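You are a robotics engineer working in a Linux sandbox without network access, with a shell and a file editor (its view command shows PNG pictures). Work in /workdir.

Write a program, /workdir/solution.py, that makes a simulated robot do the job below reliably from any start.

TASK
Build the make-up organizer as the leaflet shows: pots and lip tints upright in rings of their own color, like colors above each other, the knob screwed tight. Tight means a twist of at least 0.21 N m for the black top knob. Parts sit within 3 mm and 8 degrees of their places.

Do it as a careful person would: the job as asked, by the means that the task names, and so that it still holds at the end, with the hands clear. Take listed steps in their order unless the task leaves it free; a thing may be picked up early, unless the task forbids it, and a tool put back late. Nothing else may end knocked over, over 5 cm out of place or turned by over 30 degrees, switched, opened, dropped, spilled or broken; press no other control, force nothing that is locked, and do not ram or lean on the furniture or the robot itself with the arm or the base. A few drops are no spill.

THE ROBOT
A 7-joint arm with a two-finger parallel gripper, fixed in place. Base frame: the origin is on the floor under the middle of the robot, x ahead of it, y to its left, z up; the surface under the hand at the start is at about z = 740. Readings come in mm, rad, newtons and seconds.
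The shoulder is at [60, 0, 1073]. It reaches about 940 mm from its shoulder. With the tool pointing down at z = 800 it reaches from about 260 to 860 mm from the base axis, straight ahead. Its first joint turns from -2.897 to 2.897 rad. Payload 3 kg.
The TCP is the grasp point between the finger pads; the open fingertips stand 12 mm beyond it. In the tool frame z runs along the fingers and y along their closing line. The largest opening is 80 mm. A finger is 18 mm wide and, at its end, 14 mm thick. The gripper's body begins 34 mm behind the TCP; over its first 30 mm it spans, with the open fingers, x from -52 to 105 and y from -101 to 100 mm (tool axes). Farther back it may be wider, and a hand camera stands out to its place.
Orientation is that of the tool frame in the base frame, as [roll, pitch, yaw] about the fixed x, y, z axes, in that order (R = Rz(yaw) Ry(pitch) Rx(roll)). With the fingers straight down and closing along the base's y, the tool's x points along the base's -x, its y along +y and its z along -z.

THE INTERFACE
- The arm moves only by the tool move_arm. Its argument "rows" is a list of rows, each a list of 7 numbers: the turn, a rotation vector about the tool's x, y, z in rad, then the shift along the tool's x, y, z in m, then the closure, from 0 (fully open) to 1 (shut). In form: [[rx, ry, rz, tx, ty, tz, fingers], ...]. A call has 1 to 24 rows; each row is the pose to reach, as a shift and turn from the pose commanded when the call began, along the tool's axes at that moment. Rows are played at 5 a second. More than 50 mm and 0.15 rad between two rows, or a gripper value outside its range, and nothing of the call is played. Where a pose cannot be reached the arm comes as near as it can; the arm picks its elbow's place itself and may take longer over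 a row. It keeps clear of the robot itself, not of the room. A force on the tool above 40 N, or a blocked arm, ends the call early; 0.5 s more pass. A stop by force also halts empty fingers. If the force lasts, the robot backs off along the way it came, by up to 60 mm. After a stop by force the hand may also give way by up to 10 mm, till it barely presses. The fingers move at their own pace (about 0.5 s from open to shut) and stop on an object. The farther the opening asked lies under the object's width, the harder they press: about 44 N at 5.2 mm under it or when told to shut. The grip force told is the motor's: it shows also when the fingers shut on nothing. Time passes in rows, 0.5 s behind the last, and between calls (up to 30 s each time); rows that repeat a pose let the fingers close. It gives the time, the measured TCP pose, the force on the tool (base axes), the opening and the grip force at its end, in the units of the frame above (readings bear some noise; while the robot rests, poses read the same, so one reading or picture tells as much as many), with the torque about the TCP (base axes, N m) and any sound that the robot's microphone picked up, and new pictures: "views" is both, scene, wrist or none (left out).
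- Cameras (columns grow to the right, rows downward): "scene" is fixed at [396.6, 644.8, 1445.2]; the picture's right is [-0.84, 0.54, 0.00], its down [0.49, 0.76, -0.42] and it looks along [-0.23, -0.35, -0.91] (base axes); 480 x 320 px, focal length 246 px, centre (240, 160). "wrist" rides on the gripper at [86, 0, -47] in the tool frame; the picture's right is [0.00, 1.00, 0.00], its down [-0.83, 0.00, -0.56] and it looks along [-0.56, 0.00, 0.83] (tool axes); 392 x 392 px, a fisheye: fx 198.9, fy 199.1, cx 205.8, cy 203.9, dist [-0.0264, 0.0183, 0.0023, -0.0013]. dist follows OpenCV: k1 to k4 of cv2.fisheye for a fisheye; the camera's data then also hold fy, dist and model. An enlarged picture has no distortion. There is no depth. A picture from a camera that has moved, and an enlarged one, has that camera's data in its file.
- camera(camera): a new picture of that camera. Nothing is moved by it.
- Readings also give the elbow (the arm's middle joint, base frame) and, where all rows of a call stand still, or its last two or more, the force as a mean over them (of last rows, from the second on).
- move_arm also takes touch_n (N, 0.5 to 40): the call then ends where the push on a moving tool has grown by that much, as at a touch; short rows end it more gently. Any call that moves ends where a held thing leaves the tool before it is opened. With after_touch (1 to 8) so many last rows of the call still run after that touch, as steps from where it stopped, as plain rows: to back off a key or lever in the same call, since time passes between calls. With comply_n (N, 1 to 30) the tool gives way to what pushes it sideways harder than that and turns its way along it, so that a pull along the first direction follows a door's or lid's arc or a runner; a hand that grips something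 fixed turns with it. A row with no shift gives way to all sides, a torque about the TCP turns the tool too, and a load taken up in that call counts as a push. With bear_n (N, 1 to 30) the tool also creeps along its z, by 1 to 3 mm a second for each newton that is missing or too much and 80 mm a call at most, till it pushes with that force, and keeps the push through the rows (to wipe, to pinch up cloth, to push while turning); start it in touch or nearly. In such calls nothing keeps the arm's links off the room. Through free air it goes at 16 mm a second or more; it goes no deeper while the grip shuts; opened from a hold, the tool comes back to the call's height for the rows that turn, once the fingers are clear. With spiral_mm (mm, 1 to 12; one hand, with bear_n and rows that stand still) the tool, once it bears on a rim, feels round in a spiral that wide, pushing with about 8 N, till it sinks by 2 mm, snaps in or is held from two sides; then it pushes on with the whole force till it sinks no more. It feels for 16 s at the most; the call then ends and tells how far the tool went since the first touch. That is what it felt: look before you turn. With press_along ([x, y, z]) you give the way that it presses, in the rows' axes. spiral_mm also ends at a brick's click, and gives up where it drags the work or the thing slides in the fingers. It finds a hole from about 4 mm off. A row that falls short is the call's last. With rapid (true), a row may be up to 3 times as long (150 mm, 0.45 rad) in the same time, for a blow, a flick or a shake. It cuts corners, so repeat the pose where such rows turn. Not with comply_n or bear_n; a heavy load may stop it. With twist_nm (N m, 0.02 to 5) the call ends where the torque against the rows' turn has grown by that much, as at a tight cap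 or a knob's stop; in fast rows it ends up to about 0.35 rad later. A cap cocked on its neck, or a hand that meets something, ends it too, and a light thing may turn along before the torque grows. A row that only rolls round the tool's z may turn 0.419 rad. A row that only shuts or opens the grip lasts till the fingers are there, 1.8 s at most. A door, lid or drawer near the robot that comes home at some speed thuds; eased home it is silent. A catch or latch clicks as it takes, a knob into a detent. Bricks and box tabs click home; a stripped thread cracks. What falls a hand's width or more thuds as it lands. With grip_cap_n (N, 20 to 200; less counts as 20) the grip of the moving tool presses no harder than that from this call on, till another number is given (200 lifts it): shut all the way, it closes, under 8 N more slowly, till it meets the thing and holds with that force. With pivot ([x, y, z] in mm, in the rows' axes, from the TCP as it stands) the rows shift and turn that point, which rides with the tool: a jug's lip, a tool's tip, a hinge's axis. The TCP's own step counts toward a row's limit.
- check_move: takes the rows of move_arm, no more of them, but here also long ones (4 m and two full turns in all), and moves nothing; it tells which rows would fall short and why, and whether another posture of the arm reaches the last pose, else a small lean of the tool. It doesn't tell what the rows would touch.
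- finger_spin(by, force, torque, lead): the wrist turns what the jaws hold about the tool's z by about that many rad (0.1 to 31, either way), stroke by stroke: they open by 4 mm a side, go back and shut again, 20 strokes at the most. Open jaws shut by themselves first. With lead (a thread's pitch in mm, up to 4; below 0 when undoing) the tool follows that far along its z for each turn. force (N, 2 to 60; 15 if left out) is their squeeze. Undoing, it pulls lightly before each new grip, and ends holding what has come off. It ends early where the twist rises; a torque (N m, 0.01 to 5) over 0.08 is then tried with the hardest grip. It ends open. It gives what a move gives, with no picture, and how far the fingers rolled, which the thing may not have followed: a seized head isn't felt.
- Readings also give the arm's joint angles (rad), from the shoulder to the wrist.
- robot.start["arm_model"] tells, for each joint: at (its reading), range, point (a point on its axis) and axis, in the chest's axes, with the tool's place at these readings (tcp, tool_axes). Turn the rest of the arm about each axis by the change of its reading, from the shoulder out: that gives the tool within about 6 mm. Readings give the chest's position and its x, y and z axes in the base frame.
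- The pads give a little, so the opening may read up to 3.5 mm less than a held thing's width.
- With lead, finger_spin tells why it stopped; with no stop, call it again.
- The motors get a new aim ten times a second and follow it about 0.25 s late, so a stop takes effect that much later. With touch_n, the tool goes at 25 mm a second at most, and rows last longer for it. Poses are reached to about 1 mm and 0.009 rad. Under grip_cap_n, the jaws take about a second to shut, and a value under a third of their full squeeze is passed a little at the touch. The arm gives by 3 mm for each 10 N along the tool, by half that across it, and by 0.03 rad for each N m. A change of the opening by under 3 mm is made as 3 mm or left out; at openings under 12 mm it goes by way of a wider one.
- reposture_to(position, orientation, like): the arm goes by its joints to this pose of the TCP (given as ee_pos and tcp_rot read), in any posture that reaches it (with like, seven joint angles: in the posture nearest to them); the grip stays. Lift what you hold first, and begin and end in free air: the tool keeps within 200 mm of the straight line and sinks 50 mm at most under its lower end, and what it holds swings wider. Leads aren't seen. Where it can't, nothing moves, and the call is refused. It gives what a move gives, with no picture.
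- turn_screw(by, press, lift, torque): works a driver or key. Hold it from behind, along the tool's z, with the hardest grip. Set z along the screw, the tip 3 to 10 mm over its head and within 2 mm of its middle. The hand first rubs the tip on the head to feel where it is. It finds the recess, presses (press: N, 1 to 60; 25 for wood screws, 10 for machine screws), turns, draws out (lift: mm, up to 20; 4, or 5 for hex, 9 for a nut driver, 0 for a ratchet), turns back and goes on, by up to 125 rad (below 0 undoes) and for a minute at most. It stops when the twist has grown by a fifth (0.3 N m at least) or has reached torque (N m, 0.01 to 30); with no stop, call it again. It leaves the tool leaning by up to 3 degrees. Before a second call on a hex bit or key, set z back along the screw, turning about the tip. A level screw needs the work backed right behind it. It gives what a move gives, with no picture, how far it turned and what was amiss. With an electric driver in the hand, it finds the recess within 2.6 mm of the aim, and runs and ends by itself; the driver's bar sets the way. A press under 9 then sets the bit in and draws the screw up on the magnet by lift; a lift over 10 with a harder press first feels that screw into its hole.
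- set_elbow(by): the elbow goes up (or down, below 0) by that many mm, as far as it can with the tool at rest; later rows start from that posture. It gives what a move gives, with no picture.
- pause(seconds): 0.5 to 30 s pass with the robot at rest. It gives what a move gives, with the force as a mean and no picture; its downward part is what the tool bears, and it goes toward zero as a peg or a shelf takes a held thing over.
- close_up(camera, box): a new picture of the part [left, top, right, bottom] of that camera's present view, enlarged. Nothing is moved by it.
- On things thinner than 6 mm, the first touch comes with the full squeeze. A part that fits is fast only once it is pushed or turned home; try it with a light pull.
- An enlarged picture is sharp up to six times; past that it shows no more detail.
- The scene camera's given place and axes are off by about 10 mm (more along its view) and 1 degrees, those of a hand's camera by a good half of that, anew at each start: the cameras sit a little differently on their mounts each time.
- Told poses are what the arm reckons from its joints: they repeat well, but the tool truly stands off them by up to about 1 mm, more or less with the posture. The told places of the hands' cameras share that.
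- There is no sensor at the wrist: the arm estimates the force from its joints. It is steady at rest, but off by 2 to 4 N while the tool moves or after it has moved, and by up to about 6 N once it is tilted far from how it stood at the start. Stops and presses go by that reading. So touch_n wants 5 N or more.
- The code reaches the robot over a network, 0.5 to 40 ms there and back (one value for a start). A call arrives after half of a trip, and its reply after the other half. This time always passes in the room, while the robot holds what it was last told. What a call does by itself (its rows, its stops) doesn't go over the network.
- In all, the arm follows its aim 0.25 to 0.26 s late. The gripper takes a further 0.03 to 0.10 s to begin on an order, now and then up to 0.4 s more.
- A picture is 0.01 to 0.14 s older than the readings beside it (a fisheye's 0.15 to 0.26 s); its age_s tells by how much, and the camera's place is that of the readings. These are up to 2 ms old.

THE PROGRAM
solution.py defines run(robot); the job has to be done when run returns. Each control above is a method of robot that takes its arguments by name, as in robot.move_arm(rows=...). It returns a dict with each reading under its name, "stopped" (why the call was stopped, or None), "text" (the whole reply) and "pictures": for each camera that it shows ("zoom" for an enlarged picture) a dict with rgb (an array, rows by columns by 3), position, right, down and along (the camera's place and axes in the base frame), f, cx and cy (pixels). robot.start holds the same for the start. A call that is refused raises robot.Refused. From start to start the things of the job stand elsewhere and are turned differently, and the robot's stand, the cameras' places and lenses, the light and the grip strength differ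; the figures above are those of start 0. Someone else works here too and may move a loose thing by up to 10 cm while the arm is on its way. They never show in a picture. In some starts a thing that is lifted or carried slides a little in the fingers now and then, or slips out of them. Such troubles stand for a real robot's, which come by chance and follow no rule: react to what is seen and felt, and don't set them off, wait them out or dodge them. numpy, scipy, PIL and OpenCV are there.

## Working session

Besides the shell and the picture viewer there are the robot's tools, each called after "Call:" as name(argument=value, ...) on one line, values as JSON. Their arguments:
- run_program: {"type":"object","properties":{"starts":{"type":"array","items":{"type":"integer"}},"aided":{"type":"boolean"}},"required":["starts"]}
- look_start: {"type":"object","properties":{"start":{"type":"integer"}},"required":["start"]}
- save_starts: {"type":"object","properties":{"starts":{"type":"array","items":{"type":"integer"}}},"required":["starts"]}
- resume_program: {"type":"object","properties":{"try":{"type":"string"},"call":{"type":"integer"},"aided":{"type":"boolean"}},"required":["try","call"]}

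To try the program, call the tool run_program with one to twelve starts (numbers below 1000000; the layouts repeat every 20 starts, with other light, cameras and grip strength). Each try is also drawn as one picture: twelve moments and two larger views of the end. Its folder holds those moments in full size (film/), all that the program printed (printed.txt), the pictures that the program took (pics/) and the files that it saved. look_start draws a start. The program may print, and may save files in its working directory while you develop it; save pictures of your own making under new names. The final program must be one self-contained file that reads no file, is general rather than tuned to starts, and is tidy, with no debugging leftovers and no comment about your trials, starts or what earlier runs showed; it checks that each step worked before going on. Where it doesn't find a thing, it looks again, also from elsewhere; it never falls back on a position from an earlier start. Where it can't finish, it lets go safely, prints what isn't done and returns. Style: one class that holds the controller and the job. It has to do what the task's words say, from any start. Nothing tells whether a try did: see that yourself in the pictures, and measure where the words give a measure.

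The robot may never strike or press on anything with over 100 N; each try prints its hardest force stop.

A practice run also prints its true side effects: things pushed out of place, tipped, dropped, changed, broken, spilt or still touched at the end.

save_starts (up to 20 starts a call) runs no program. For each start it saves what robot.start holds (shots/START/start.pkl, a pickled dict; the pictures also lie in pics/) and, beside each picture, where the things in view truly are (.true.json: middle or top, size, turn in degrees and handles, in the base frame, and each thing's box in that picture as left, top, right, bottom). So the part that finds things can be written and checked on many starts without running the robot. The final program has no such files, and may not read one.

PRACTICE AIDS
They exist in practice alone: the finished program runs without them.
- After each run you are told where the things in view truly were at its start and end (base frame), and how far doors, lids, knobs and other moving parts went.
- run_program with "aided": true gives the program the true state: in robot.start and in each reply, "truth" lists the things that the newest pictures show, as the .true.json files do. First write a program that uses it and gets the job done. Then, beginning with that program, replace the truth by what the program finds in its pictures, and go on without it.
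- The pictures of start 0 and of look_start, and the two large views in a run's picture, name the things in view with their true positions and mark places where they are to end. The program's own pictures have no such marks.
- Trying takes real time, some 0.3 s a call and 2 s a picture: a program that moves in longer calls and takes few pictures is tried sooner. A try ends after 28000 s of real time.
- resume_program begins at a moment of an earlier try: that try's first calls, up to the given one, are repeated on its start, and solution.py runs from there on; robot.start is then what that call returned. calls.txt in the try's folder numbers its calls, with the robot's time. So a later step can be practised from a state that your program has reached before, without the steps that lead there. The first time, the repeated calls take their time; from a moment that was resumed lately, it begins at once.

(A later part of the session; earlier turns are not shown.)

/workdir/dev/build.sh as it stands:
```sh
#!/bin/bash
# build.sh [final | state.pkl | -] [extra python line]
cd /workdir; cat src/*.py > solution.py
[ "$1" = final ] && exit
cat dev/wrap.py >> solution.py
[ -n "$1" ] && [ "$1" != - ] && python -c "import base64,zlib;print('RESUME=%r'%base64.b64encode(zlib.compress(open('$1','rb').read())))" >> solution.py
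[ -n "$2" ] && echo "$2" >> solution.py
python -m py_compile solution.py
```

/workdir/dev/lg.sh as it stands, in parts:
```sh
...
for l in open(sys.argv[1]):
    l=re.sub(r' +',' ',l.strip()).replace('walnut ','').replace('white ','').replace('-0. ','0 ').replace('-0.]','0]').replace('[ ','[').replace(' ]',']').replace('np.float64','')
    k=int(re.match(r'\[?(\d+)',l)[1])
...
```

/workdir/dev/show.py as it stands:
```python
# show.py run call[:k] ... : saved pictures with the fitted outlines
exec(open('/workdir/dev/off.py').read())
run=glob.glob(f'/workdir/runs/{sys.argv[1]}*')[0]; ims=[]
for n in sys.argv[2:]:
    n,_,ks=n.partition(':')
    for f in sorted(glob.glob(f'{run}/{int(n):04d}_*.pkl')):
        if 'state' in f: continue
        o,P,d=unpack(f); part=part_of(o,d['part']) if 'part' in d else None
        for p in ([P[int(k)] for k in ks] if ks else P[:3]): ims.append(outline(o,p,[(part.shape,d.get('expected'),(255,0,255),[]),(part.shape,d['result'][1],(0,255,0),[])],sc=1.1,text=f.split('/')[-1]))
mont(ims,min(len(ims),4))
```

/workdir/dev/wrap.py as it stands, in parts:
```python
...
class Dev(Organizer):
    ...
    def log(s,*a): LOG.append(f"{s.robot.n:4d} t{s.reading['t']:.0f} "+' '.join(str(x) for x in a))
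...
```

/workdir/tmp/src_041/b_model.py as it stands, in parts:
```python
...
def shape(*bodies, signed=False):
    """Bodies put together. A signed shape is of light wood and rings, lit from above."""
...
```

```bash
cd /workdir && grep -v "PLAN.*none" runs/047_start232/log.txt | sed -E 's/ +/ /g; s/np.float64//g; s/ wide.*TRUE/ TRUE/' | cut -c1-140 | head -26
```

```text
 561 t1188 PLAN red tint place risk 5.5 w19 at [0. 0. 9.3] lean -0.00 head 75 3.3s
 564 t1198 confirm red tint ok sup 0.80 match 0.65 d [-0.3 -0.5 0. ] 1
 567 t1202 took 18.7 
 570 t1207 gauge SLID sup 0.31 d [-2. -0.3 28.1] [ -3. -197. -1.] TRUE[-15.3 4.9 -0.1] tilt 33/11
 573 t1216 gauge SLID sup 0.11 d [-31.6 -0.3 -1.7] [ 2. -678. 1.] TRUE[15.7 4.3 2.2] tilt 21/39
 575 t1222 gauge sup 0.02 d [-0.6 -0.3 -0.4] [ 1. -4. 2.] TRUE[16.9 4.1 2.2] tilt 20/0
 575 t1222 hover stand [-87. 405. 23.] lean 0.88 head 90
 575 t1222 height [ 2. 0.9 20.1] F [-0.8 -0.6 2.6] M [ 0.33 -0.1 0.21]
 588 t1242 locate red tint 0.7 [-76.1 432.3 -2.2] ax[ 0.34 0.94 -0. ] yaw-19.8 TRUE[-0.1 0.3 0.1] tilt 90/90 1.0s
 588 t1242 == delivered red tint stand False [-76.1 432.3 -2.2] ax[ 0.34 0.94 -0. ] yaw-19.8
 589 t1242 PLAN purple tint place risk 5.5 w19 at [ 0. -0. 9.3] lean 0.00 head 45 3.5s
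 592 t1256 confirm purple tint ok sup 0.84 match 0.58 d [ 0.1 -0.1 0. ] 1
 595 t1260 took 18.7 
 598 t1266 gauge sup 0.27 d [-0. -0. -0.3] [-2. -1. -0.] wide 0.74 [ 0.3 -0. -0.5] [-2. -4. -0.] 
 598 t1266 hover place [-32. 33. 105.] lean -0.00 head 95
 598 t1266 align sup 0.61 [-0.2 0.1 0.5] [ 0. -0. -2.]
 599 t1268 settle 1 [0. 0.1 0.8] [-4. -4. -3.]
 600 t1270 height [0.9 0.3 0.1] F [ 0.4 -1.3 0.8] M [0.19 0.12 0.12]
 603 t1274 confirm purple tint ok sup 0.79 match 0.66 d [0.6 0.4 0. ] 1
 603 t1274 == delivered purple tint place True 
 604 t1274 PLAN pink tint place risk 5.5 w19 at [-0. 0. 9.3] lean 0.00 head 165 3.7s
 608 t1284 confirm pink tint ok sup 0.77 match 0.58 d [ 0.2 -0.2 0. ] 0
 611 t1289 took 18.5 
 615 t1296 gauge sup 0.30 d [ 0. 0.5 -0.2] [-3. -3. 0.] TRUE[-0.6 -0.5 1.3] tilt 0/0
 615 t1296 hover place [ 31. -31. 105.] lean 0.01 head 165
 615 t1296 align sup 0.77 [ 0.3 -0.1 0.5] [-0. -0. 2.]
```

```bash
cd /workdir && rm -rf tmp/src_048; cp -r src tmp/src_048; dev/build.sh - "TROUBLES=14; WALL=20000; LIMIT=1900; FORCE=([0,1,2,3,4,5,6,7],[8,9,10,11],[12],[13,14],[15,16,17,18])"
```

```text
(no output)
```

Call:
run_program(starts=[238,239,240,241,244,246], aided=true)

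```text
start 238: the program ran to its end; ended at 2022 s after 1050 calls; force stops 0; side effects: none; picture: runs/048_start238/film.png
truly, at the start (base frame, mm): long side rail middle [262.0, 686.0, 767.0], turned 45.0 degrees; white divider middle [152.0, 576.0, 775.0], turned 45.0 degrees; long side rail middle [286.0, 661.0, 767.0], turned 45.0 degrees; white divider middle [177.0, 552.0, 775.0], turned 45.0 degrees; long side rail middle [311.0, 636.0, 767.0], turned 45.0 degrees; white divider middle [202.0, 527.0, 775.0], turned 45.0 degrees; long side rail middle [336.0, 612.0, 767.0], turned 45.0 degrees; white divider middle [226.0, 502.0, 775.0], turned 45.0 degrees; red blush pot middle [428.0, 149.0, 760.0], turned -44.0 degrees; pink blush pot middle [431.0, 252.0, 768.0], turned 31.0 degrees; orange blush pot middle [547.0, 199.0, 756.0], turned -145.0 degrees; purple blush pot middle [472.0, 317.0, 768.0], turned 80.0 degrees; round upper tier middle [585.0, 387.0, 763.0], turned 45.0 degrees; brass collar middle [423.0, 618.0, 759.0], turned -154.0 degrees; red lip tint middle [194.0, 445.0, 787.0], turned -35.0 degrees; pink lip tint middle [129.0, 451.0, 749.0], turned 132.0 degrees
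truly, at the end (base frame, mm): long side rail middle [450.0, 520.0, 781.0], turned 135.0 degrees; white divider middle [362.0, 433.0, 789.0], turned 45.0 degrees; long side rail middle [335.0, 406.0, 781.0], turned 135.0 degrees; white divider middle [422.0, 434.0, 789.0], turned -45.0 degrees; long side rail middle [450.0, 406.0, 781.0], turned 45.0 degrees; white divider middle [421.0, 492.0, 789.0], turned 45.0 degrees; long side rail middle [335.0, 520.0, 781.0], turned 45.0 degrees; white divider middle [362.0, 494.0, 789.0], turned -45.0 degrees; pink blush pot middle [451.0, 463.0, 782.0], turned 91.0 degrees; orange blush pot middle [392.0, 522.0, 782.0], turned -42.0 degrees; purple blush pot middle [333.0, 464.0, 782.0], turned -70.0 degrees; round upper tier middle [391.0, 463.0, 829.0], turned -45.0 degrees; brass collar middle [392.0, 463.0, 847.0], turned -158.0 degrees; red lip tint middle [392.0, 418.0, 857.0], turned -34.0 degrees; pink lip tint middle [437.0, 463.0, 857.0], turned -163.0 degrees; orange lip tint middle [391.0, 508.0, 857.0], turned 53.0 degrees
Trying again: forced.
Trying again: the white divider slipped out of the fingers.
Trying again: the orange pot slipped out of the fingers.
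Trying again: the red pot slipped out of the fingers.
Trying again: forced.
Trying again: the red pot slipped out of the fingers.
Trying again: forced.
Trying again: forced.
Trying again: forced.
The organizer is built.
calls 1050 sim 2022s wall 2287s in calls 1667s; missed 0 slid 1 fail 0

start 239: the program ran to its end; ended at 1710 s after 985 calls; force stops 0; side effects: none; picture: runs/048_start239/film.png
truly, at the start (base frame, mm): long side rail middle [262.0, 686.0, 767.0], turned 45.0 degrees; white divider middle [152.0, 576.0, 775.0], turned 45.0 degrees; long side rail middle [286.0, 661.0, 767.0], turned 45.0 degrees; white divider middle [177.0, 552.0, 775.0], turned 45.0 degrees; long side rail middle [311.0, 636.0, 767.0], turned 45.0 degrees; white divider middle [202.0, 527.0, 775.0], turned 45.0 degrees; long side rail middle [336.0, 612.0, 767.0], turned 45.0 degrees; white divider middle [226.0, 502.0, 775.0], turned 45.0 degrees; red blush pot middle [529.0, 174.0, 756.0], turned -109.0 degrees; pink blush pot middle [358.0, 246.0, 756.0], turned 21.0 degrees; orange blush pot middle [452.0, 197.0, 768.0], turned -15.0 degrees; purple blush pot middle [467.0, 332.0, 768.0], turned -45.0 degrees; round upper tier middle [585.0, 387.0, 763.0], turned 45.0 degrees; brass collar middle [466.0, 559.0, 759.0], turned 146.0 degrees; red lip tint middle [402.0, 296.0, 787.0], turned -177.0 degrees; pink lip tint middle [296.0, 282.0, 749.0], turned 133.0 degrees
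truly, at the end (base frame, mm): long side rail middle [336.0, 406.0, 781.0], turned -45.0 degrees; white divider middle [362.0, 433.0, 789.0], turned -135.0 degrees; long side rail middle [450.0, 406.0, 781.0], turned 45.0 degrees; white divider middle [423.0, 433.0, 789.0], turned -45.0 degrees; long side rail middle [450.0, 521.0, 781.0], turned -45.0 degrees; white divider middle [424.0, 494.0, 789.0], turned 45.0 degrees; long side rail middle [335.0, 520.0, 781.0], turned 45.0 degrees; white divider middle [363.0, 493.0, 789.0], turned -45.0 degrees; red blush pot middle [392.0, 405.0, 782.0], turned -93.0 degrees; pink blush pot middle [454.0, 466.0, 785.0], turned -47.0 degrees; orange blush pot middle [393.0, 523.0, 782.0], turned -45.0 degrees; purple blush pot middle [334.0, 463.0, 782.0], turned 146.0 degrees; round upper tier middle [585.0, 387.0, 763.0], turned 45.0 degrees; red lip tint middle [402.0, 296.0, 787.0], turned -177.0 degrees; pink lip tint middle [296.0, 282.0, 749.0], turned 133.0 degrees; orange lip tint middle [213.0, 429.0, 787.0], turned 22.0 degrees
Trying again: forced.
Trying again: the purple pot slipped out of the fingers.
Trying again: forced.
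Trying again: forced.
Trying again: the pink pot cannot be gripped.
Trying again: the pink pot cannot be gripped.
Trying again: the pink pot cannot be gripped.
Trying again: the pink pot cannot be gripped.
Trying again: the pink pot cannot be gripped.
Trying again: the pink pot cannot be gripped.
Trying again: the pink pot cannot be gripped.
Trying again: the pink pot cannot be gripped.
Trying again: the pink pot cannot be gripped.
Trying again: the pink pot cannot be gripped.
Trying again: the pink pot cannot be gripped.
Trying again: the pink pot cannot be gripped.
Trying again: the pink pot cannot be gripped.
Trying again: the pink pot cannot be gripped.
ABORTED
calls 985 sim 1710s wall 1836s in calls 1241s; missed 1 slid 1 fail 0

start 240: the program ran to its end; ended at 2527 s after 1321 calls; force stops 1, the hardest at 40 N; side effects: none; picture: runs/048_start240/film.png
truly, at the start (base frame, mm): long side rail middle [297.0, 651.0, 767.0], turned 45.0 degrees; white divider middle [187.0, 541.0, 775.0], turned 45.0 degrees; long side rail middle [322.0, 626.0, 767.0], turned 45.0 degrees; white divider middle [212.0, 516.0, 775.0], turned 45.0 degrees; long side rail middle [346.0, 601.0, 767.0], turned 45.0 degrees; white divider middle [237.0, 491.0, 775.0], turned 45.0 degrees; long side rail middle [371.0, 576.0, 767.0], turned 45.0 degrees; white divider middle [262.0, 467.0, 775.0], turned 45.0 degrees; red blush pot middle [557.0, 105.0, 756.0], turned 75.0 degrees; pink blush pot middle [447.0, 242.0, 768.0], turned -45.0 degrees; orange blush pot middle [646.0, 209.0, 756.0], turned -149.0 degrees; purple blush pot middle [535.0, 278.0, 768.0], turned 11.0 degrees; round upper tier middle [620.0, 351.0, 763.0], turned 45.0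 degrees; brass collar middle [518.0, 518.0, 759.0], turned -127.0 degrees; red lip tint middle [404.0, 199.0, 775.0], turned 6.0 degrees; pink lip tint middle [346.0, 207.0, 749.0], turned -45.0 degrees
truly, at the end (base frame, mm): long side rail middle [485.0, 370.0, 781.0], turned 45.0 degrees; white divider middle [398.0, 458.0, 789.0], turned -45.0 degrees; long side rail middle [370.0, 371.0, 781.0], turned -45.0 degrees; white divider middle [397.0, 397.0, 789.0], turned -135.0 degrees; long side rail middle [486.0, 485.0, 781.0], turned -45.0 degrees; white divider middle [459.0, 397.0, 789.0], turned -45.0 degrees; long side rail middle [371.0, 485.0, 781.0], turned 45.0 degrees; white divider middle [459.0, 458.0, 789.0], turned 45.0 degrees; red blush pot middle [428.0, 369.0, 782.0], turned 0.0 degrees; pink blush pot middle [488.0, 428.0, 782.0], turned 10.0 degrees; orange blush pot middle [428.0, 488.0, 782.0], turned -164.0 degrees; purple blush pot middle [369.0, 429.0, 782.0], turned 25.0 degrees; round upper tier middle [428.0, 427.0, 829.0], turned -45.0 degrees; brass collar middle [428.0, 428.0, 847.0], turned -128.0 degrees; red lip tint middle [429.0, 382.0, 857.0], turned -14.0 degrees; pink lip tint middle [353.0, 201.0, 749.0], turned -77.0 degrees
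Trying again: forced.
Trying again: forced.
Trying again: forced.
Trying again: forced.
Trying again: forced.
Trying again: the fingers missed the purple tint.
Trying again: the fingers missed the purple tint.
Trying again: the fingers missed the purple tint.
Trying again: the fingers missed the purple tint.
Trying again: the fingers missed the purple tint.
Trying again: the fingers missed the purple tint.
Trying again: the fingers missed the purple tint.
Trying again: the fingers missed the purple tint.
Trying again: the fingers missed the purple tint.
Trying again: the fingers missed the purple tint.
Trying again: the fingers missed the purple tint.
Trying again: the fingers missed the purple tint.
Trying again: the fingers missed the purple tint.
Trying again: the fingers missed the purple tint.
Trying again: the fingers missed the purple tint.
ABORTED
calls 1321 sim 2527s wall 2552s in calls 1937s; missed 0 slid 1 fail 0

start 241: the program ran to its end; ended at 3268 s after 1551 calls; force stops 1, the hardest at 40 N; side effects: none; picture: runs/048_start241/film.png
truly, at the start (base frame, mm): long side rail middle [226.0, 651.0, 767.0], turned 45.0 degrees; white divider middle [117.0, 541.0, 775.0], turned 45.0 degrees; long side rail middle [251.0, 626.0, 767.0], turned 45.0 degrees; white divider middle [141.0, 516.0, 775.0], turned 45.0 degrees; long side rail middle [276.0, 601.0, 767.0], turned 45.0 degrees; white divider middle [166.0, 491.0, 775.0], turned 45.0 degrees; long side rail middle [300.0, 576.0, 767.0], turned 45.0 degrees; white divider middle [191.0, 467.0, 775.0], turned 45.0 degrees; red blush pot middle [534.0, 178.0, 756.0], turned -71.0 degrees; pink blush pot middle [226.0, 311.0, 756.0], turned 39.0 degrees; orange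 blush pot middle [429.0, 161.0, 768.0], turned -171.0 degrees; purple blush pot middle [431.0, 297.0, 768.0], turned -45.0 degrees; round upper tier middle [568.0, 343.0, 763.0], turned -75.0 degrees; brass collar middle [440.0, 560.0, 759.0], turned -24.0 degrees; red lip tint middle [95.0, 431.0, 775.0], turned -59.0 degrees; pink lip tint middle [314.0, 219.0, 775.0], turned 105.0 degrees
truly, at the end (base frame, mm): long side rail middle [300.0, 339.0, 754.0], turned -45.0 degrees; white divider middle [117.0, 541.0, 775.0], turned 45.0 degrees; long side rail middle [415.0, 371.0, 781.0], turned 45.0 degrees; white divider middle [142.0, 516.0, 775.0], turned 45.0 degrees; long side rail middle [416.0, 485.0, 781.0], turned -45.0 degrees; white divider middle [167.0, 491.0, 775.0], turned 45.0 degrees; long side rail middle [301.0, 485.0, 781.0], turned 45.0 degrees; white divider middle [191.0, 467.0, 775.0], turned 45.0 degrees; red blush pot middle [534.0, 178.0, 756.0], turned -71.0 degrees; pink blush pot middle [226.0, 311.0, 756.0], turned 39.0 degrees; orange blush pot middle [430.0, 161.0, 768.0], turned -171.0 degrees; purple blush pot middle [432.0, 297.0, 768.0], turned -45.0 degrees; round upper tier middle [568.0, 343.0, 763.0], turned -75.0 degrees; brass collar middle [440.0, 560.0, 759.0], turned -24.0 degrees; red lip tint middle [95.0, 431.0, 775.0], turned -59.0 degrees; pink lip tint middle [314.0, 219.0, 775.0], turned 105.0 degrees
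Trying again: forced.
Stopping: the walnut rail would not go in.
Not done: walnut rail, white divider, white divider, white divider, white divider, red pot, purple pot, pink pot, orange pot, tier, brass collar, black knob, red tint, purple tint, pink tint, orange tint.
calls 1551 sim 3268s wall 2906s in calls 2156s; missed 0 slid 0 fail 0

start 244: the program ran to its end; ended at 1786 s after 878 calls; force stops 0; side effects: none; picture: runs/048_start244/film.png
truly, at the start (base frame, mm): long side rail middle [720.0, 150.0, 767.0], turned 0.0 degrees; white divider middle [565.0, 150.0, 775.0], turned 0.0 degrees; long side rail middle [720.0, 115.0, 767.0], turned 0.0 degrees; white divider middle [565.0, 115.0, 775.0], turned 0.0 degrees; long side rail middle [720.0, 80.0, 767.0], turned 0.0 degrees; white divider middle [565.0, 80.0, 775.0], turned 0.0 degrees; long side rail middle [720.0, 45.0, 767.0], turned 0.0 degrees; white divider middle [565.0, 45.0, 775.0], turned 0.0 degrees; red blush pot middle [679.0, -408.0, 756.0], turned 32.0 degrees; pink blush pot middle [480.0, -260.0, 756.0], turned -91.0 degrees; orange blush pot middle [522.0, -414.0, 756.0], turned -11.0 degrees; purple blush pot middle [615.0, -245.0, 768.0], turned -90.0 degrees; round upper tier middle [737.0, -290.0, 763.0], turned 0.0 degrees; brass collar middle [808.0, -78.0, 759.0], turned -4.0 degrees; red lip tint middle [530.0, -229.0, 787.0], turned 56.0 degrees; pink lip tint middle [526.0, -290.0, 787.0], turned 123.0 degrees
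truly, at the end (base frame, mm): long side rail middle [654.0, -182.0, 781.0], turned 0.0 degrees; white divider middle [697.0, -100.0, 789.0], turned 180.0 degrees; long side rail middle [573.0, -101.0, 781.0], turned -90.0 degrees; white divider middle [654.0, -57.0, 789.0], turned -90.0 degrees; long side rail middle [655.0, -19.0, 781.0], turned 180.0 degrees; white divider middle [610.0, -100.0, 789.0], turned 0.0 degrees; long side rail middle [736.0, -100.0, 781.0], turned -90.0 degrees; white divider middle [654.0, -143.0, 789.0], turned 90.0 degrees; red blush pot middle [612.0, -142.0, 782.0], turned 137.0 degrees; pink blush pot middle [697.0, -143.0, 782.0], turned 28.0 degrees; orange blush pot middle [697.0, -58.0, 782.0], turned 14.0 degrees; purple blush pot middle [612.0, -58.0, 782.0], turned 180.0 degrees; round upper tier middle [654.0, -101.0, 829.0], turned -90.0 degrees; brass collar middle [653.0, -100.0, 847.0], turned -5.0 degrees; red lip tint middle [623.0, -132.0, 857.0], turned 52.0 degrees; pink lip tint middle [686.0, -133.0, 857.0], turned 175.0 degrees
Trying again: forced.
Trying again: forced.
Trying again: forced.
Trying again: forced.
Trying again: forced.
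The organizer is built.
calls 878 sim 1786s wall 2000s in calls 1463s; missed 0 slid 1 fail 0

start 246: the program ran to its end; ended at 2870 s after 1448 calls; force stops 0; side effects: none; picture: runs/048_start246/film.png
truly, at the start (base frame, mm): long side rail middle [226.0, 651.0, 767.0], turned 45.0 degrees; white divider middle [117.0, 541.0, 775.0], turned 45.0 degrees; long side rail middle [251.0, 626.0, 767.0], turned 45.0 degrees; white divider middle [141.0, 516.0, 775.0], turned 45.0 degrees; long side rail middle [276.0, 601.0, 767.0], turned 45.0 degrees; white divider middle [166.0, 491.0, 775.0], turned 45.0 degrees; long side rail middle [301.0, 576.0, 767.0], turned 45.0 degrees; white divider middle [191.0, 467.0, 775.0], turned 45.0 degrees; red blush pot middle [512.0, 174.0, 762.0], turned -153.0 degrees; pink blush pot middle [376.0, 242.0, 768.0], turned -45.0 degrees; orange blush pot middle [428.0, 116.0, 762.0], turned 80.0 degrees; purple blush pot middle [442.0, 286.0, 768.0], turned 46.0 degrees; round upper tier middle [549.0, 351.0, 763.0], turned 45.0 degrees; brass collar middle [408.0, 583.0, 759.0], turned 66.0 degrees; red lip tint middle [244.0, 350.0, 787.0], turned -45.0 degrees; pink lip tint middle [286.0, 243.0, 775.0], turned -165.0 degrees
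truly, at the end (base frame, mm): long side rail middle [297.0, 369.0, 781.0], turned -45.0 degrees; white divider middle [324.0, 457.0, 789.0], turned 136.0 degrees; long side rail middle [411.0, 371.0, 781.0], turned 45.0 degrees; white divider middle [324.0, 398.0, 789.0], turned 45.0 degrees; long side rail middle [410.0, 485.0, 781.0], turned -45.0 degrees; white divider middle [384.0, 399.0, 789.0], turned -45.0 degrees; long side rail middle [296.0, 485.0, 781.0], turned 46.0 degrees; white divider middle [383.0, 458.0, 789.0], turned 46.0 degrees; red blush pot middle [354.0, 368.0, 782.0], turned -25.0 degrees; pink blush pot middle [412.0, 428.0, 782.0], turned -74.0 degrees; orange blush pot middle [352.0, 487.0, 782.0], turned 118.0 degrees; purple blush pot middle [294.0, 428.0, 782.0], turned -14.0 degrees; round upper tier middle [353.0, 428.0, 829.0], turned -45.0 degrees; brass collar middle [354.0, 427.0, 847.0], turned 66.0 degrees; red lip tint middle [354.0, 383.0, 857.0], turned -115.0 degrees; pink lip tint middle [398.0, 429.0, 857.0], turned -175.0 degrees
Trying again: the walnut rail slipped out of the fingers.
Trying again: the walnut rail slipped out of the fingers.
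Trying again: forced.
Trying again: the red pot slipped out of the fingers.
Trying again: forced.
Trying again: the tier slipped out of the fingers.
Trying again: forced.
Trying again: the black knob is not where it was.
Trying again: the black knob is not where it was.
Trying again: the black knob is not where it was.
Trying again: the black knob is not where it was.
Trying again: forced.
The organizer is built.
calls 1448 sim 2870s wall 3036s in calls 2204s; missed 0 slid 0 fail 4
```

```bash
cd /workdir; cat > dev/f.sh <<'E'
#!/bin/bash
# f.sh RUN from to : log lines of a call range, shortened
awk -v a=$2 -v b=$3 '{k=$1; gsub(/\[/,"",k); if(k=="")k=$2} k+0>=a && k+0<=b' /workdir/runs/$1/log.txt | grep -v -E "PLAN.*none|reposture|track_base" | sed -E 's/ +/ /g; s/np.float64//g; s/ wide.*TRUE/ TRUE/; s/ t[0-9]+ / /; s/ [0-9.]+s$//; s/walnut |white //; s/(\.[0-9])[0-9]{6,}/\1/g' | cut -c1-135
E
chmod +x dev/f.sh; grep -n -m3 "cannot be gripped" runs/048_start239/log.txt | cut -c1-40; k=$(grep -m1 "cannot be gripped" runs/048_start239/log.txt | awk '{print $1}'); dev/f.sh 048_start239 $((k-45)) $((k+25)) | tail -22
```

```text
234: 560 t969 !! TROUBLE RuntimeError('t
248: 594 t1030 !! TROUBLE RuntimeError('
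262: 626 t1080 !! TROUBLE RuntimeError('
 515 locate brass collar 0.9 [ -85.5 -315. -4.9] ax[-0. -0. 1.] yaw95.4 TRUE[0.3 0.2 0.7] tilt 0/0
 515 == delivered brass collar stand False [ -85.5 -315. -4.9] ax[-0. -0. 1.] yaw95.4
 515 plan_drag None None
 515 DRAG pink pot False [ 45.7 -41. 33. ] ax[ 0.16 0.04 -0.99] yaw-40.3
 515 plan_drag None None
 515 DRAG pink pot False [ 45.7 -41. 33. ] ax[ 0.16 0.04 -0.99] yaw-40.3
 516 PLAN black knob stand risk 7.1 w30 at [ 0. -0. 6.] lean -0.00 head 15
 520 confirm black knob ok sup 0.74 match 0.73 d [-0. 0.3 0. ] -2
 523 took 28.2 
 526 FORCED DROP black knob 18 23 [ -1. 403. 70.]
 526 !! TROUBLE RuntimeError('forced')
 550 locate black knob 0.68 [ 8.4 386. -1. ] ax[-0. -0. 1.] yaw-54.8
 560 locate black knob 0.6 [ 8.4 385.9 -0.8] ax[ 0. -0. 1.] yaw-48.9
 560 plan_drag None None
 560 DRAG pink pot False [ 45.7 -41. 33. ] ax[ 0.16 0.04 -0.99] yaw-40.3
 560 plan_drag None None
 560 DRAG pink pot False [ 45.7 -41. 33. ] ax[ 0.16 0.04 -0.99] yaw-40.3
 560 !! TROUBLE RuntimeError('the pink pot cannot be gripped')
 583 locate pink pot 0.49 [ 44.9 -42.7 33.2] ax[ 0.02 -0.14 -0.99] yaw95.4 TRUE[ 0.6 -1. 0.6] tilt 171/172
```

```bash
cd /workdir && k=$(grep -m1 "fingers missed" runs/048_start240/log.txt | awk '{print $1}'); dev/f.sh 048_start240 $((k-40)) $((k+40)) | tail -12; echo; k=$(grep -m1 "FORCED" runs/048_start241/log.txt | awk '{print $1}'); dev/f.sh 048_start241 $k 460 | grep -v -E "confirm|took|gauge|height|settle|align|hover" | head -26
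```

```text
 711 align sup 0.62 [-0. 0.1 0.2] [ 0. -0. -1.]
 714 settle 3 [-0.1 0.4 0.6] [-3. -3. 0.]
 715 height [ 0.2 0.6 -0.4] F [0.1 0.2 6.5] M [-0.17 0.17 0.25]
 718 confirm orange tint ok sup 0.73 match 0.64 d [0.5 0.3 0. ] 0
 718 == delivered orange tint place True 
 719 PLAN purple tint stand risk 10.8 w19 at [-8.4 -0. 12.7] lean -0.12 head 158
 722 confirm purple tint ok sup 0.74 match 0.54 d [-0.4 0.8 0. ] -6
 725 !! TROUBLE RuntimeError('the fingers missed the purple tint')
 747 locate purple tint 0.56 [-185.7 -96.2 3.7] ax[ 0.91 -0.36 0.2 ] yaw62.8 TRUE[-26.4 9.6 14.1] tilt 90/78
 758 locate purple tint 0.56 [-185.6 -95.6 3.8] ax[ 0.91 -0.37 0.18] yaw-111.7 TRUE[ 22.8 -20.7 8.3] tilt 90/80
 759 PLAN purple tint stand risk 11.1 w19 at [-8.4 -0. 12.6] lean -0.12 head 158
 763 confirm purple tint ok sup 0.79 match 0.51 d [-0.2 0.4 0. ] 4

 180 FORCED DROP rail 20 22 [-81. -1. 77.]
 180 !! TROUBLE RuntimeError('forced')
 202 locate rail 0.67 [-107.4 -20.3 9.1] ax[-0.91 -0. 0.42] yaw90.1 TRUE[ 1. -1.2 -1. ] tilt 120/65
 214 locate rail 0.8 [-106.2 -20.1 9.8] ax[-0.87 -0.01 0.5 ] yaw90.4 TRUE[-0.5 -0. -0.2] tilt 120/60
 215 plan_drag [-106.2 -20.1 31.4] ax[ 0. 0. -1.] yaw180.0 [ 0.57 -85. 0. ]
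 245 locate rail 0.75 [-105.7 -19. 6.1] ax[-0.93 -0. 0.37] yaw90.0 TRUE[-2.6 1.2 -1.9] tilt 112/68
 245 DRAG rail True [-105.7 -19. 6.1] ax[-0.93 -0. 0.37] yaw90.0
 246 plan_drag [-105.7 -19. 25.9] ax[ 0. 0. -1.] yaw180.0 [ 0.02 -85. 0. ]
 275 locate rail 0.72 [-104.7 -21.1 8.8] ax[-0.98 -0. 0.2 ] yaw90.0 TRUE[-0.5 1. 2. ] tilt 110/78
 275 DRAG rail True [-104.7 -21.1 8.8] ax[-0.98 -0. 0.2 ] yaw90.0
 276 plan_drag [-104.7 -21.1 26.3] ax[ 0. 0. -1.] yaw180.0 [ 0.04 -85. 0. ]
 305 locate rail 0.73 [-104.7 -21.1 8.8] ax[-0.98 -0. 0.19] yaw90.0 TRUE[-0.5 1. 2. ] tilt 108/79
 305 DRAG rail True [-104.7 -21.1 8.8] ax[-0.98 -0. 0.19] yaw90.0
 306 plan_drag [-104.7 -21.1 26.1] ax[ 0. 0. -1.] yaw180.0 [ 0.05 -85. 0. ]
 335 locate rail 0.73 [-104. -20.5 5.9] ax[-0.98 -0. 0.18] yaw-89.9 TRUE[-0.6 0.1 0. ] tilt 104/80
 335 DRAG rail True [-104. -20.5 5.9] ax[-0.98 -0. 0.18] yaw-89.9
 336 plan_drag [-104. -20.5 23. ] ax[ 0. 0. -1.] yaw180.0 [ 0.17 -85. 0. ]
 369 locate rail 0.75 [-104. -21.3 1.6] ax[1. 0. 0.07] yaw-89.9 TRUE[-0.3 0.3 -1.2] tilt 92/86
 369 DRAG rail True [-104. -21.3 1.6] ax[1. 0. 0.07] yaw-89.9
 370 plan_drag [-104. -21.3 17.2] ax[ 0. 0. -1.] yaw180.0 [ 0.1 -85. 0. ]
 400 locate rail 0.75 [-103.8 -21. 2.4] ax[-1. 0. -0.] yaw-90.1 TRUE[0.1 0.1 0.6] tilt 90/90
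 400 DRAG rail True [-103.8 -21. 2.4] ax[ 1. -0. 0.] yaw-90.1
 401 plan_drag [-103.8 -21. 16.9] ax[ 0. 0. -1.] yaw180.0 [ -0.13 -85. 0. ]
 433 locate rail 0.76 [-103.9 -21.4 2.4] ax[ 1. -0. 0.] yaw-90.2 TRUE[ 0.4 -0.2 0.6] tilt 90/90
 433 DRAG rail True [-103.9 -21.4 2.4] ax[ 1. -0. 0.] yaw-90.2
 434 plan_drag [-103.9 -21.4 16.9] ax[ 0. 0. -1.] yaw180.0 [ -0.34 -85. 0. ]
```

```bash
cd /workdir && ls runs/048_start239/058*locate.pkl runs/048_start240/07[2-6]*{locate,confirm}.pkl runs/048_start241/04[0-3]*locate.pkl | tr '\n' ' '; python dev/show.py 048_start239 583:0 583:1 2>&1 | tail -3; cp tmp/a.png tmp/p1.png; python dev/show.py 048_start240 758:0 763 2>&1 | tail -3; cp tmp/a.png tmp/p2.png; python dev/show.py 048_start241 433:0 433:1 2>&1 | tail -3; cp tmp/a.png tmp/p3.png; python - <<'E'
import cv2,numpy as np
ims=[cv2.imread(f'tmp/p{k}.png') for k in (1,2,3)]
print([i.shape for i in ims])
h=ims[0].shape[0]; ims=[cv2.resize(i[:h,:2*h],(760,380)) for i in ims]
cv2.imwrite('tmp/a.png',np.vstack(ims))
E
```

```text
runs/048_start239/0583_locate.pkl runs/048_start240/0722_confirm.pkl runs/048_start240/0747_locate.pkl runs/048_start240/0758_locate.pkl runs/048_start240/0763_confirm.pkl runs/048_start241/0400_locate.pkl runs/048_start241/0433_locate.pkl [(431, 862, 3), (431, 862, 3), (431, 862, 3)]
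```

View /workdir/tmp/a.png

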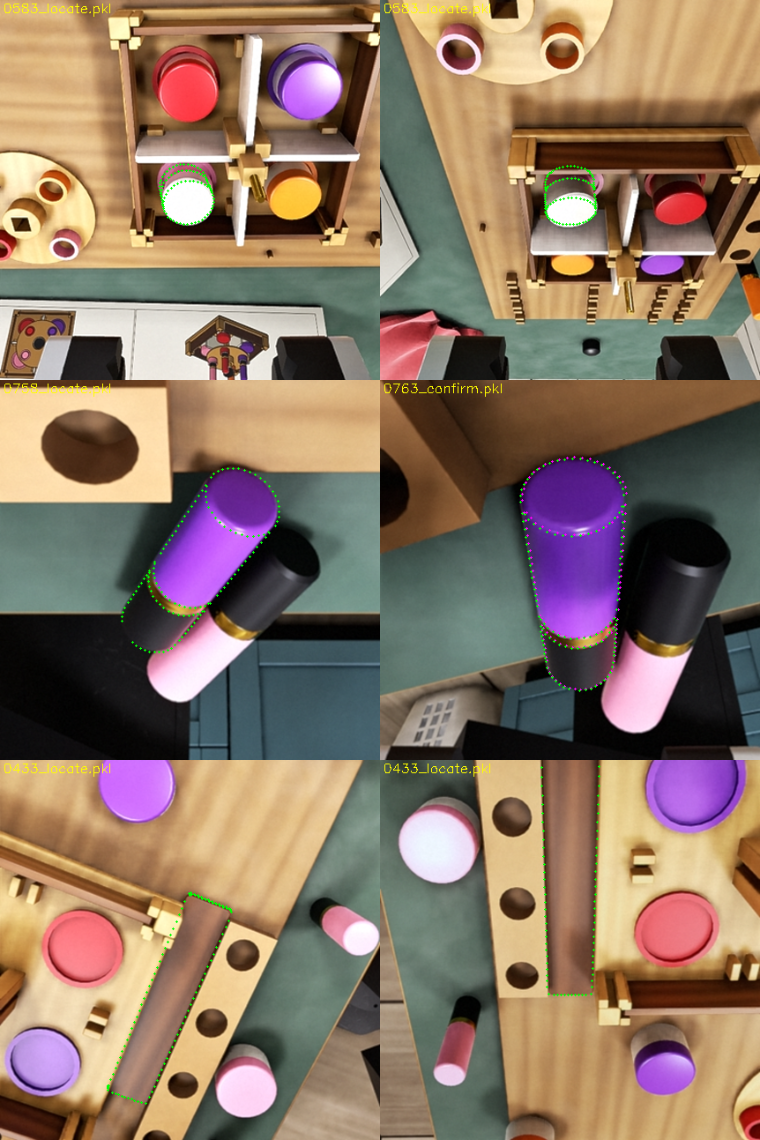

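```bash
cd /workdir
sed -n '214,223p;434,441p' runs/048_start241/calls.txt | tr '\n' ';'; echo; sed -n '534,541p' runs/040_start167/calls.txt | tr '\n' ';'; echo; grep -E "^   \[" runs/048_start241/log.txt | grep -v reposture | cut -c1-150 | head -5; grep -h "DRAG.*True" runs/0[2-4]*/log.txt | grep -v -E "pot" | wc -l; for f in $(grep -l "DRAG.*True" runs/0[2-4]*/log.txt); do echo $f $(grep -E "plan_drag \[|DRAG.*True" $f | head -4 | sed -E 's/ +/ /g; s/ax\[[^]]*\] yaw[-0-9.]*//; s/ [0-9]+ t[0-9]+//; s/[0-9.]+s$//'); done | cut -c1-250; k=$(grep -m1 "knob is not where" runs/048_start246/log.txt | awk '{print $1}'); dev/f.sh 048_start246 $((k-30)) $((k+45)) | tail -8
```

```text
214 426.1 s close_up;215 428.3 s check_move;216 432.4 s move_arm;217 434.5 s move_arm;218 435.4 s move_arm;219 439.9 s move_arm;220 444.5 s move_arm;221 446.6 s move_arm;222 448.3 s move_arm;223 449.8 s move_arm;434 885.6 s check_move;435 891.0 s move_arm;436 895.5 s move_arm;437 897.8 s move_arm;438 899.9 s move_arm;439 900.9 s move_arm;440 902.3 s move_arm;441 904.0 s move_arm;
534 1019.1 s check_move;535 1023.9 s move_arm;536 1025.0 s move_arm;537 1027.2 s move_arm;538 1028.2 s move_arm;539 1031.7 s move_arm;540 1033.4 s move_arm;541 1035.0 s move_arm;
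   [1327 move_arm] stopped in row 8: the force on the tool passed its limit at 40 N (the readings are from after the stop); the commanded pose is now 
67
runs/022_start22/log.txt plan_drag [ 4.9 115.7 17.4] [84.9 4.02 0. ] DRAG walnut rail True [ 33.8 118.8 4.9] plan_drag [ 33.8 118.8 19.6] [ 58.59 -12.94 0. ] DRAG walnut rail True [ 51.1 114.5 2.9]
runs/027_start6/log.txt plan_drag [-85.7 119.6 32.8] [-60. -0.45 0. ] DRAG purple tint True [-104. 106.5 10.2]
runs/028_start12/log.txt plan_drag [ 63.2 -272.3 28.9] [-20. -0.03 0. ] DRAG walnut rail True [ 63.8 -279.8 0.4] plan_drag [ 66.4 -297.1 5.3] [ -9.38 -17.66 0. ] DRAG walnut rail True [ 59.6 -307.8 -8.9]
runs/028_start18/log.txt plan_drag [ 11.3 118.8 17.4] [17.69 -9.33 0. ] DRAG walnut rail True [ 19.5 114.8 2.8] plan_drag [ 19.5 114.8 17.3] [16.86 10.75 0. ] DRAG walnut rail True [ 27.7 119.5 3. ]
runs/028_start19/log.txt plan_drag [-43.6 24.5 35.5] [10.01 17.32 0. ] DRAG white divider True [-33.3 36.9 21. ]
runs/028_start3/log.txt plan_drag [21.2 48.6 42.9] [19.73 3.25 0. ] DRAG white divider True [24.6 48.6 25.1] plan_drag [24.6 48.6 42.7] [18.22 8.24 0. ] DRAG white divider True [25.3 49.1 25.2]
runs/035_start162/log.txt plan_drag [-45.2 35.8 57.8] [19.84 2.54 0. ] DRAG purple pot True [-43. 36.1 29.9] plan_drag [-43. 36.1 57.9] [18.98 6.3 0. ] DRAG purple pot True [-42.9 36.1 30. ]
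runs/035_start165/log.txt plan_drag [-185. -104.9 32.2] [ 0.52 -110. 0. ] DRAG pink pot True [-177.7 -213.2 3.9] plan_drag [-21.3 -25.2 157.4] [ 0.09 20. 0. ] DRAG red tint True [-22.6 -21.9 110.1]
runs/035_start167/log.txt plan_drag [ 52.1 -34.7 62. ] [ 4.6 -19.46 0. ] DRAG pink pot True [ 53.3 -55.9 34.2]
runs/037_start162/log.txt plan_drag [-47. -24.2 63. ] [ 5.03 -17.8 0. ] DRAG red pot True [-41.2 -43.1 30.2]
runs/040_start167/log.txt plan_drag [ 58.3 -35.3 62.5] [-16.74 10.95 0. ] DRAG pink pot True [ 39. -22. 33.8] plan_drag [ 39. -22. 61.8] [-12.86 -15.32 0. ] DRAG pink pot True [ 24.7 -41.4 33.8]
runs/048_start241/log.txt plan_drag [-106.2 -20.1 31.4] [ 0.57 -85. 0. ] DRAG walnut rail True [-105.7 -19. 6.1] plan_drag [-105.7 -19. 25.9] [ 0.02 -85. 0. ] DRAG walnut rail True [-104.7 -21.1 8.8]
runs/048_start246/log.txt plan_drag [ 41.6 -107.1 78.1] [-18.83 6.74 0. ] DRAG tier True [ 28.1 -106.4 47.5] plan_drag [ 28.1 -106.4 78.4] [-17.52 9.65 0. ] DRAG tier True [ 14. -103.5 48.7]
 956 PLAN black knob lie risk 7.7 w30 at [-4. -0. 5.4] lean 0.25 head 176
 959 confirm black knob FAIL sup 0.25 match 0.50 d [-1. 0.3 0. ] -7
 959 !! TROUBLE RuntimeError('the black knob is not where it was')
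 981 locate black knob 0.56 [165.7 23.8 2.8] ax[-1. 0.02 0. ] yaw-91.2
 992 locate black knob 0.5 [165.5 23.5 2.7] ax[-1. 0.06 0. ] yaw86.5
 993 PLAN black knob lie risk 8.2 w30 at [-3.9 0. 5. ] lean 0.25 head 177
 996 confirm black knob FAIL sup 0.32 match 0.48 d [-0.4 -0.1 0. ] -3
 996 !! TROUBLE RuntimeError('the black knob is not where it was')
```

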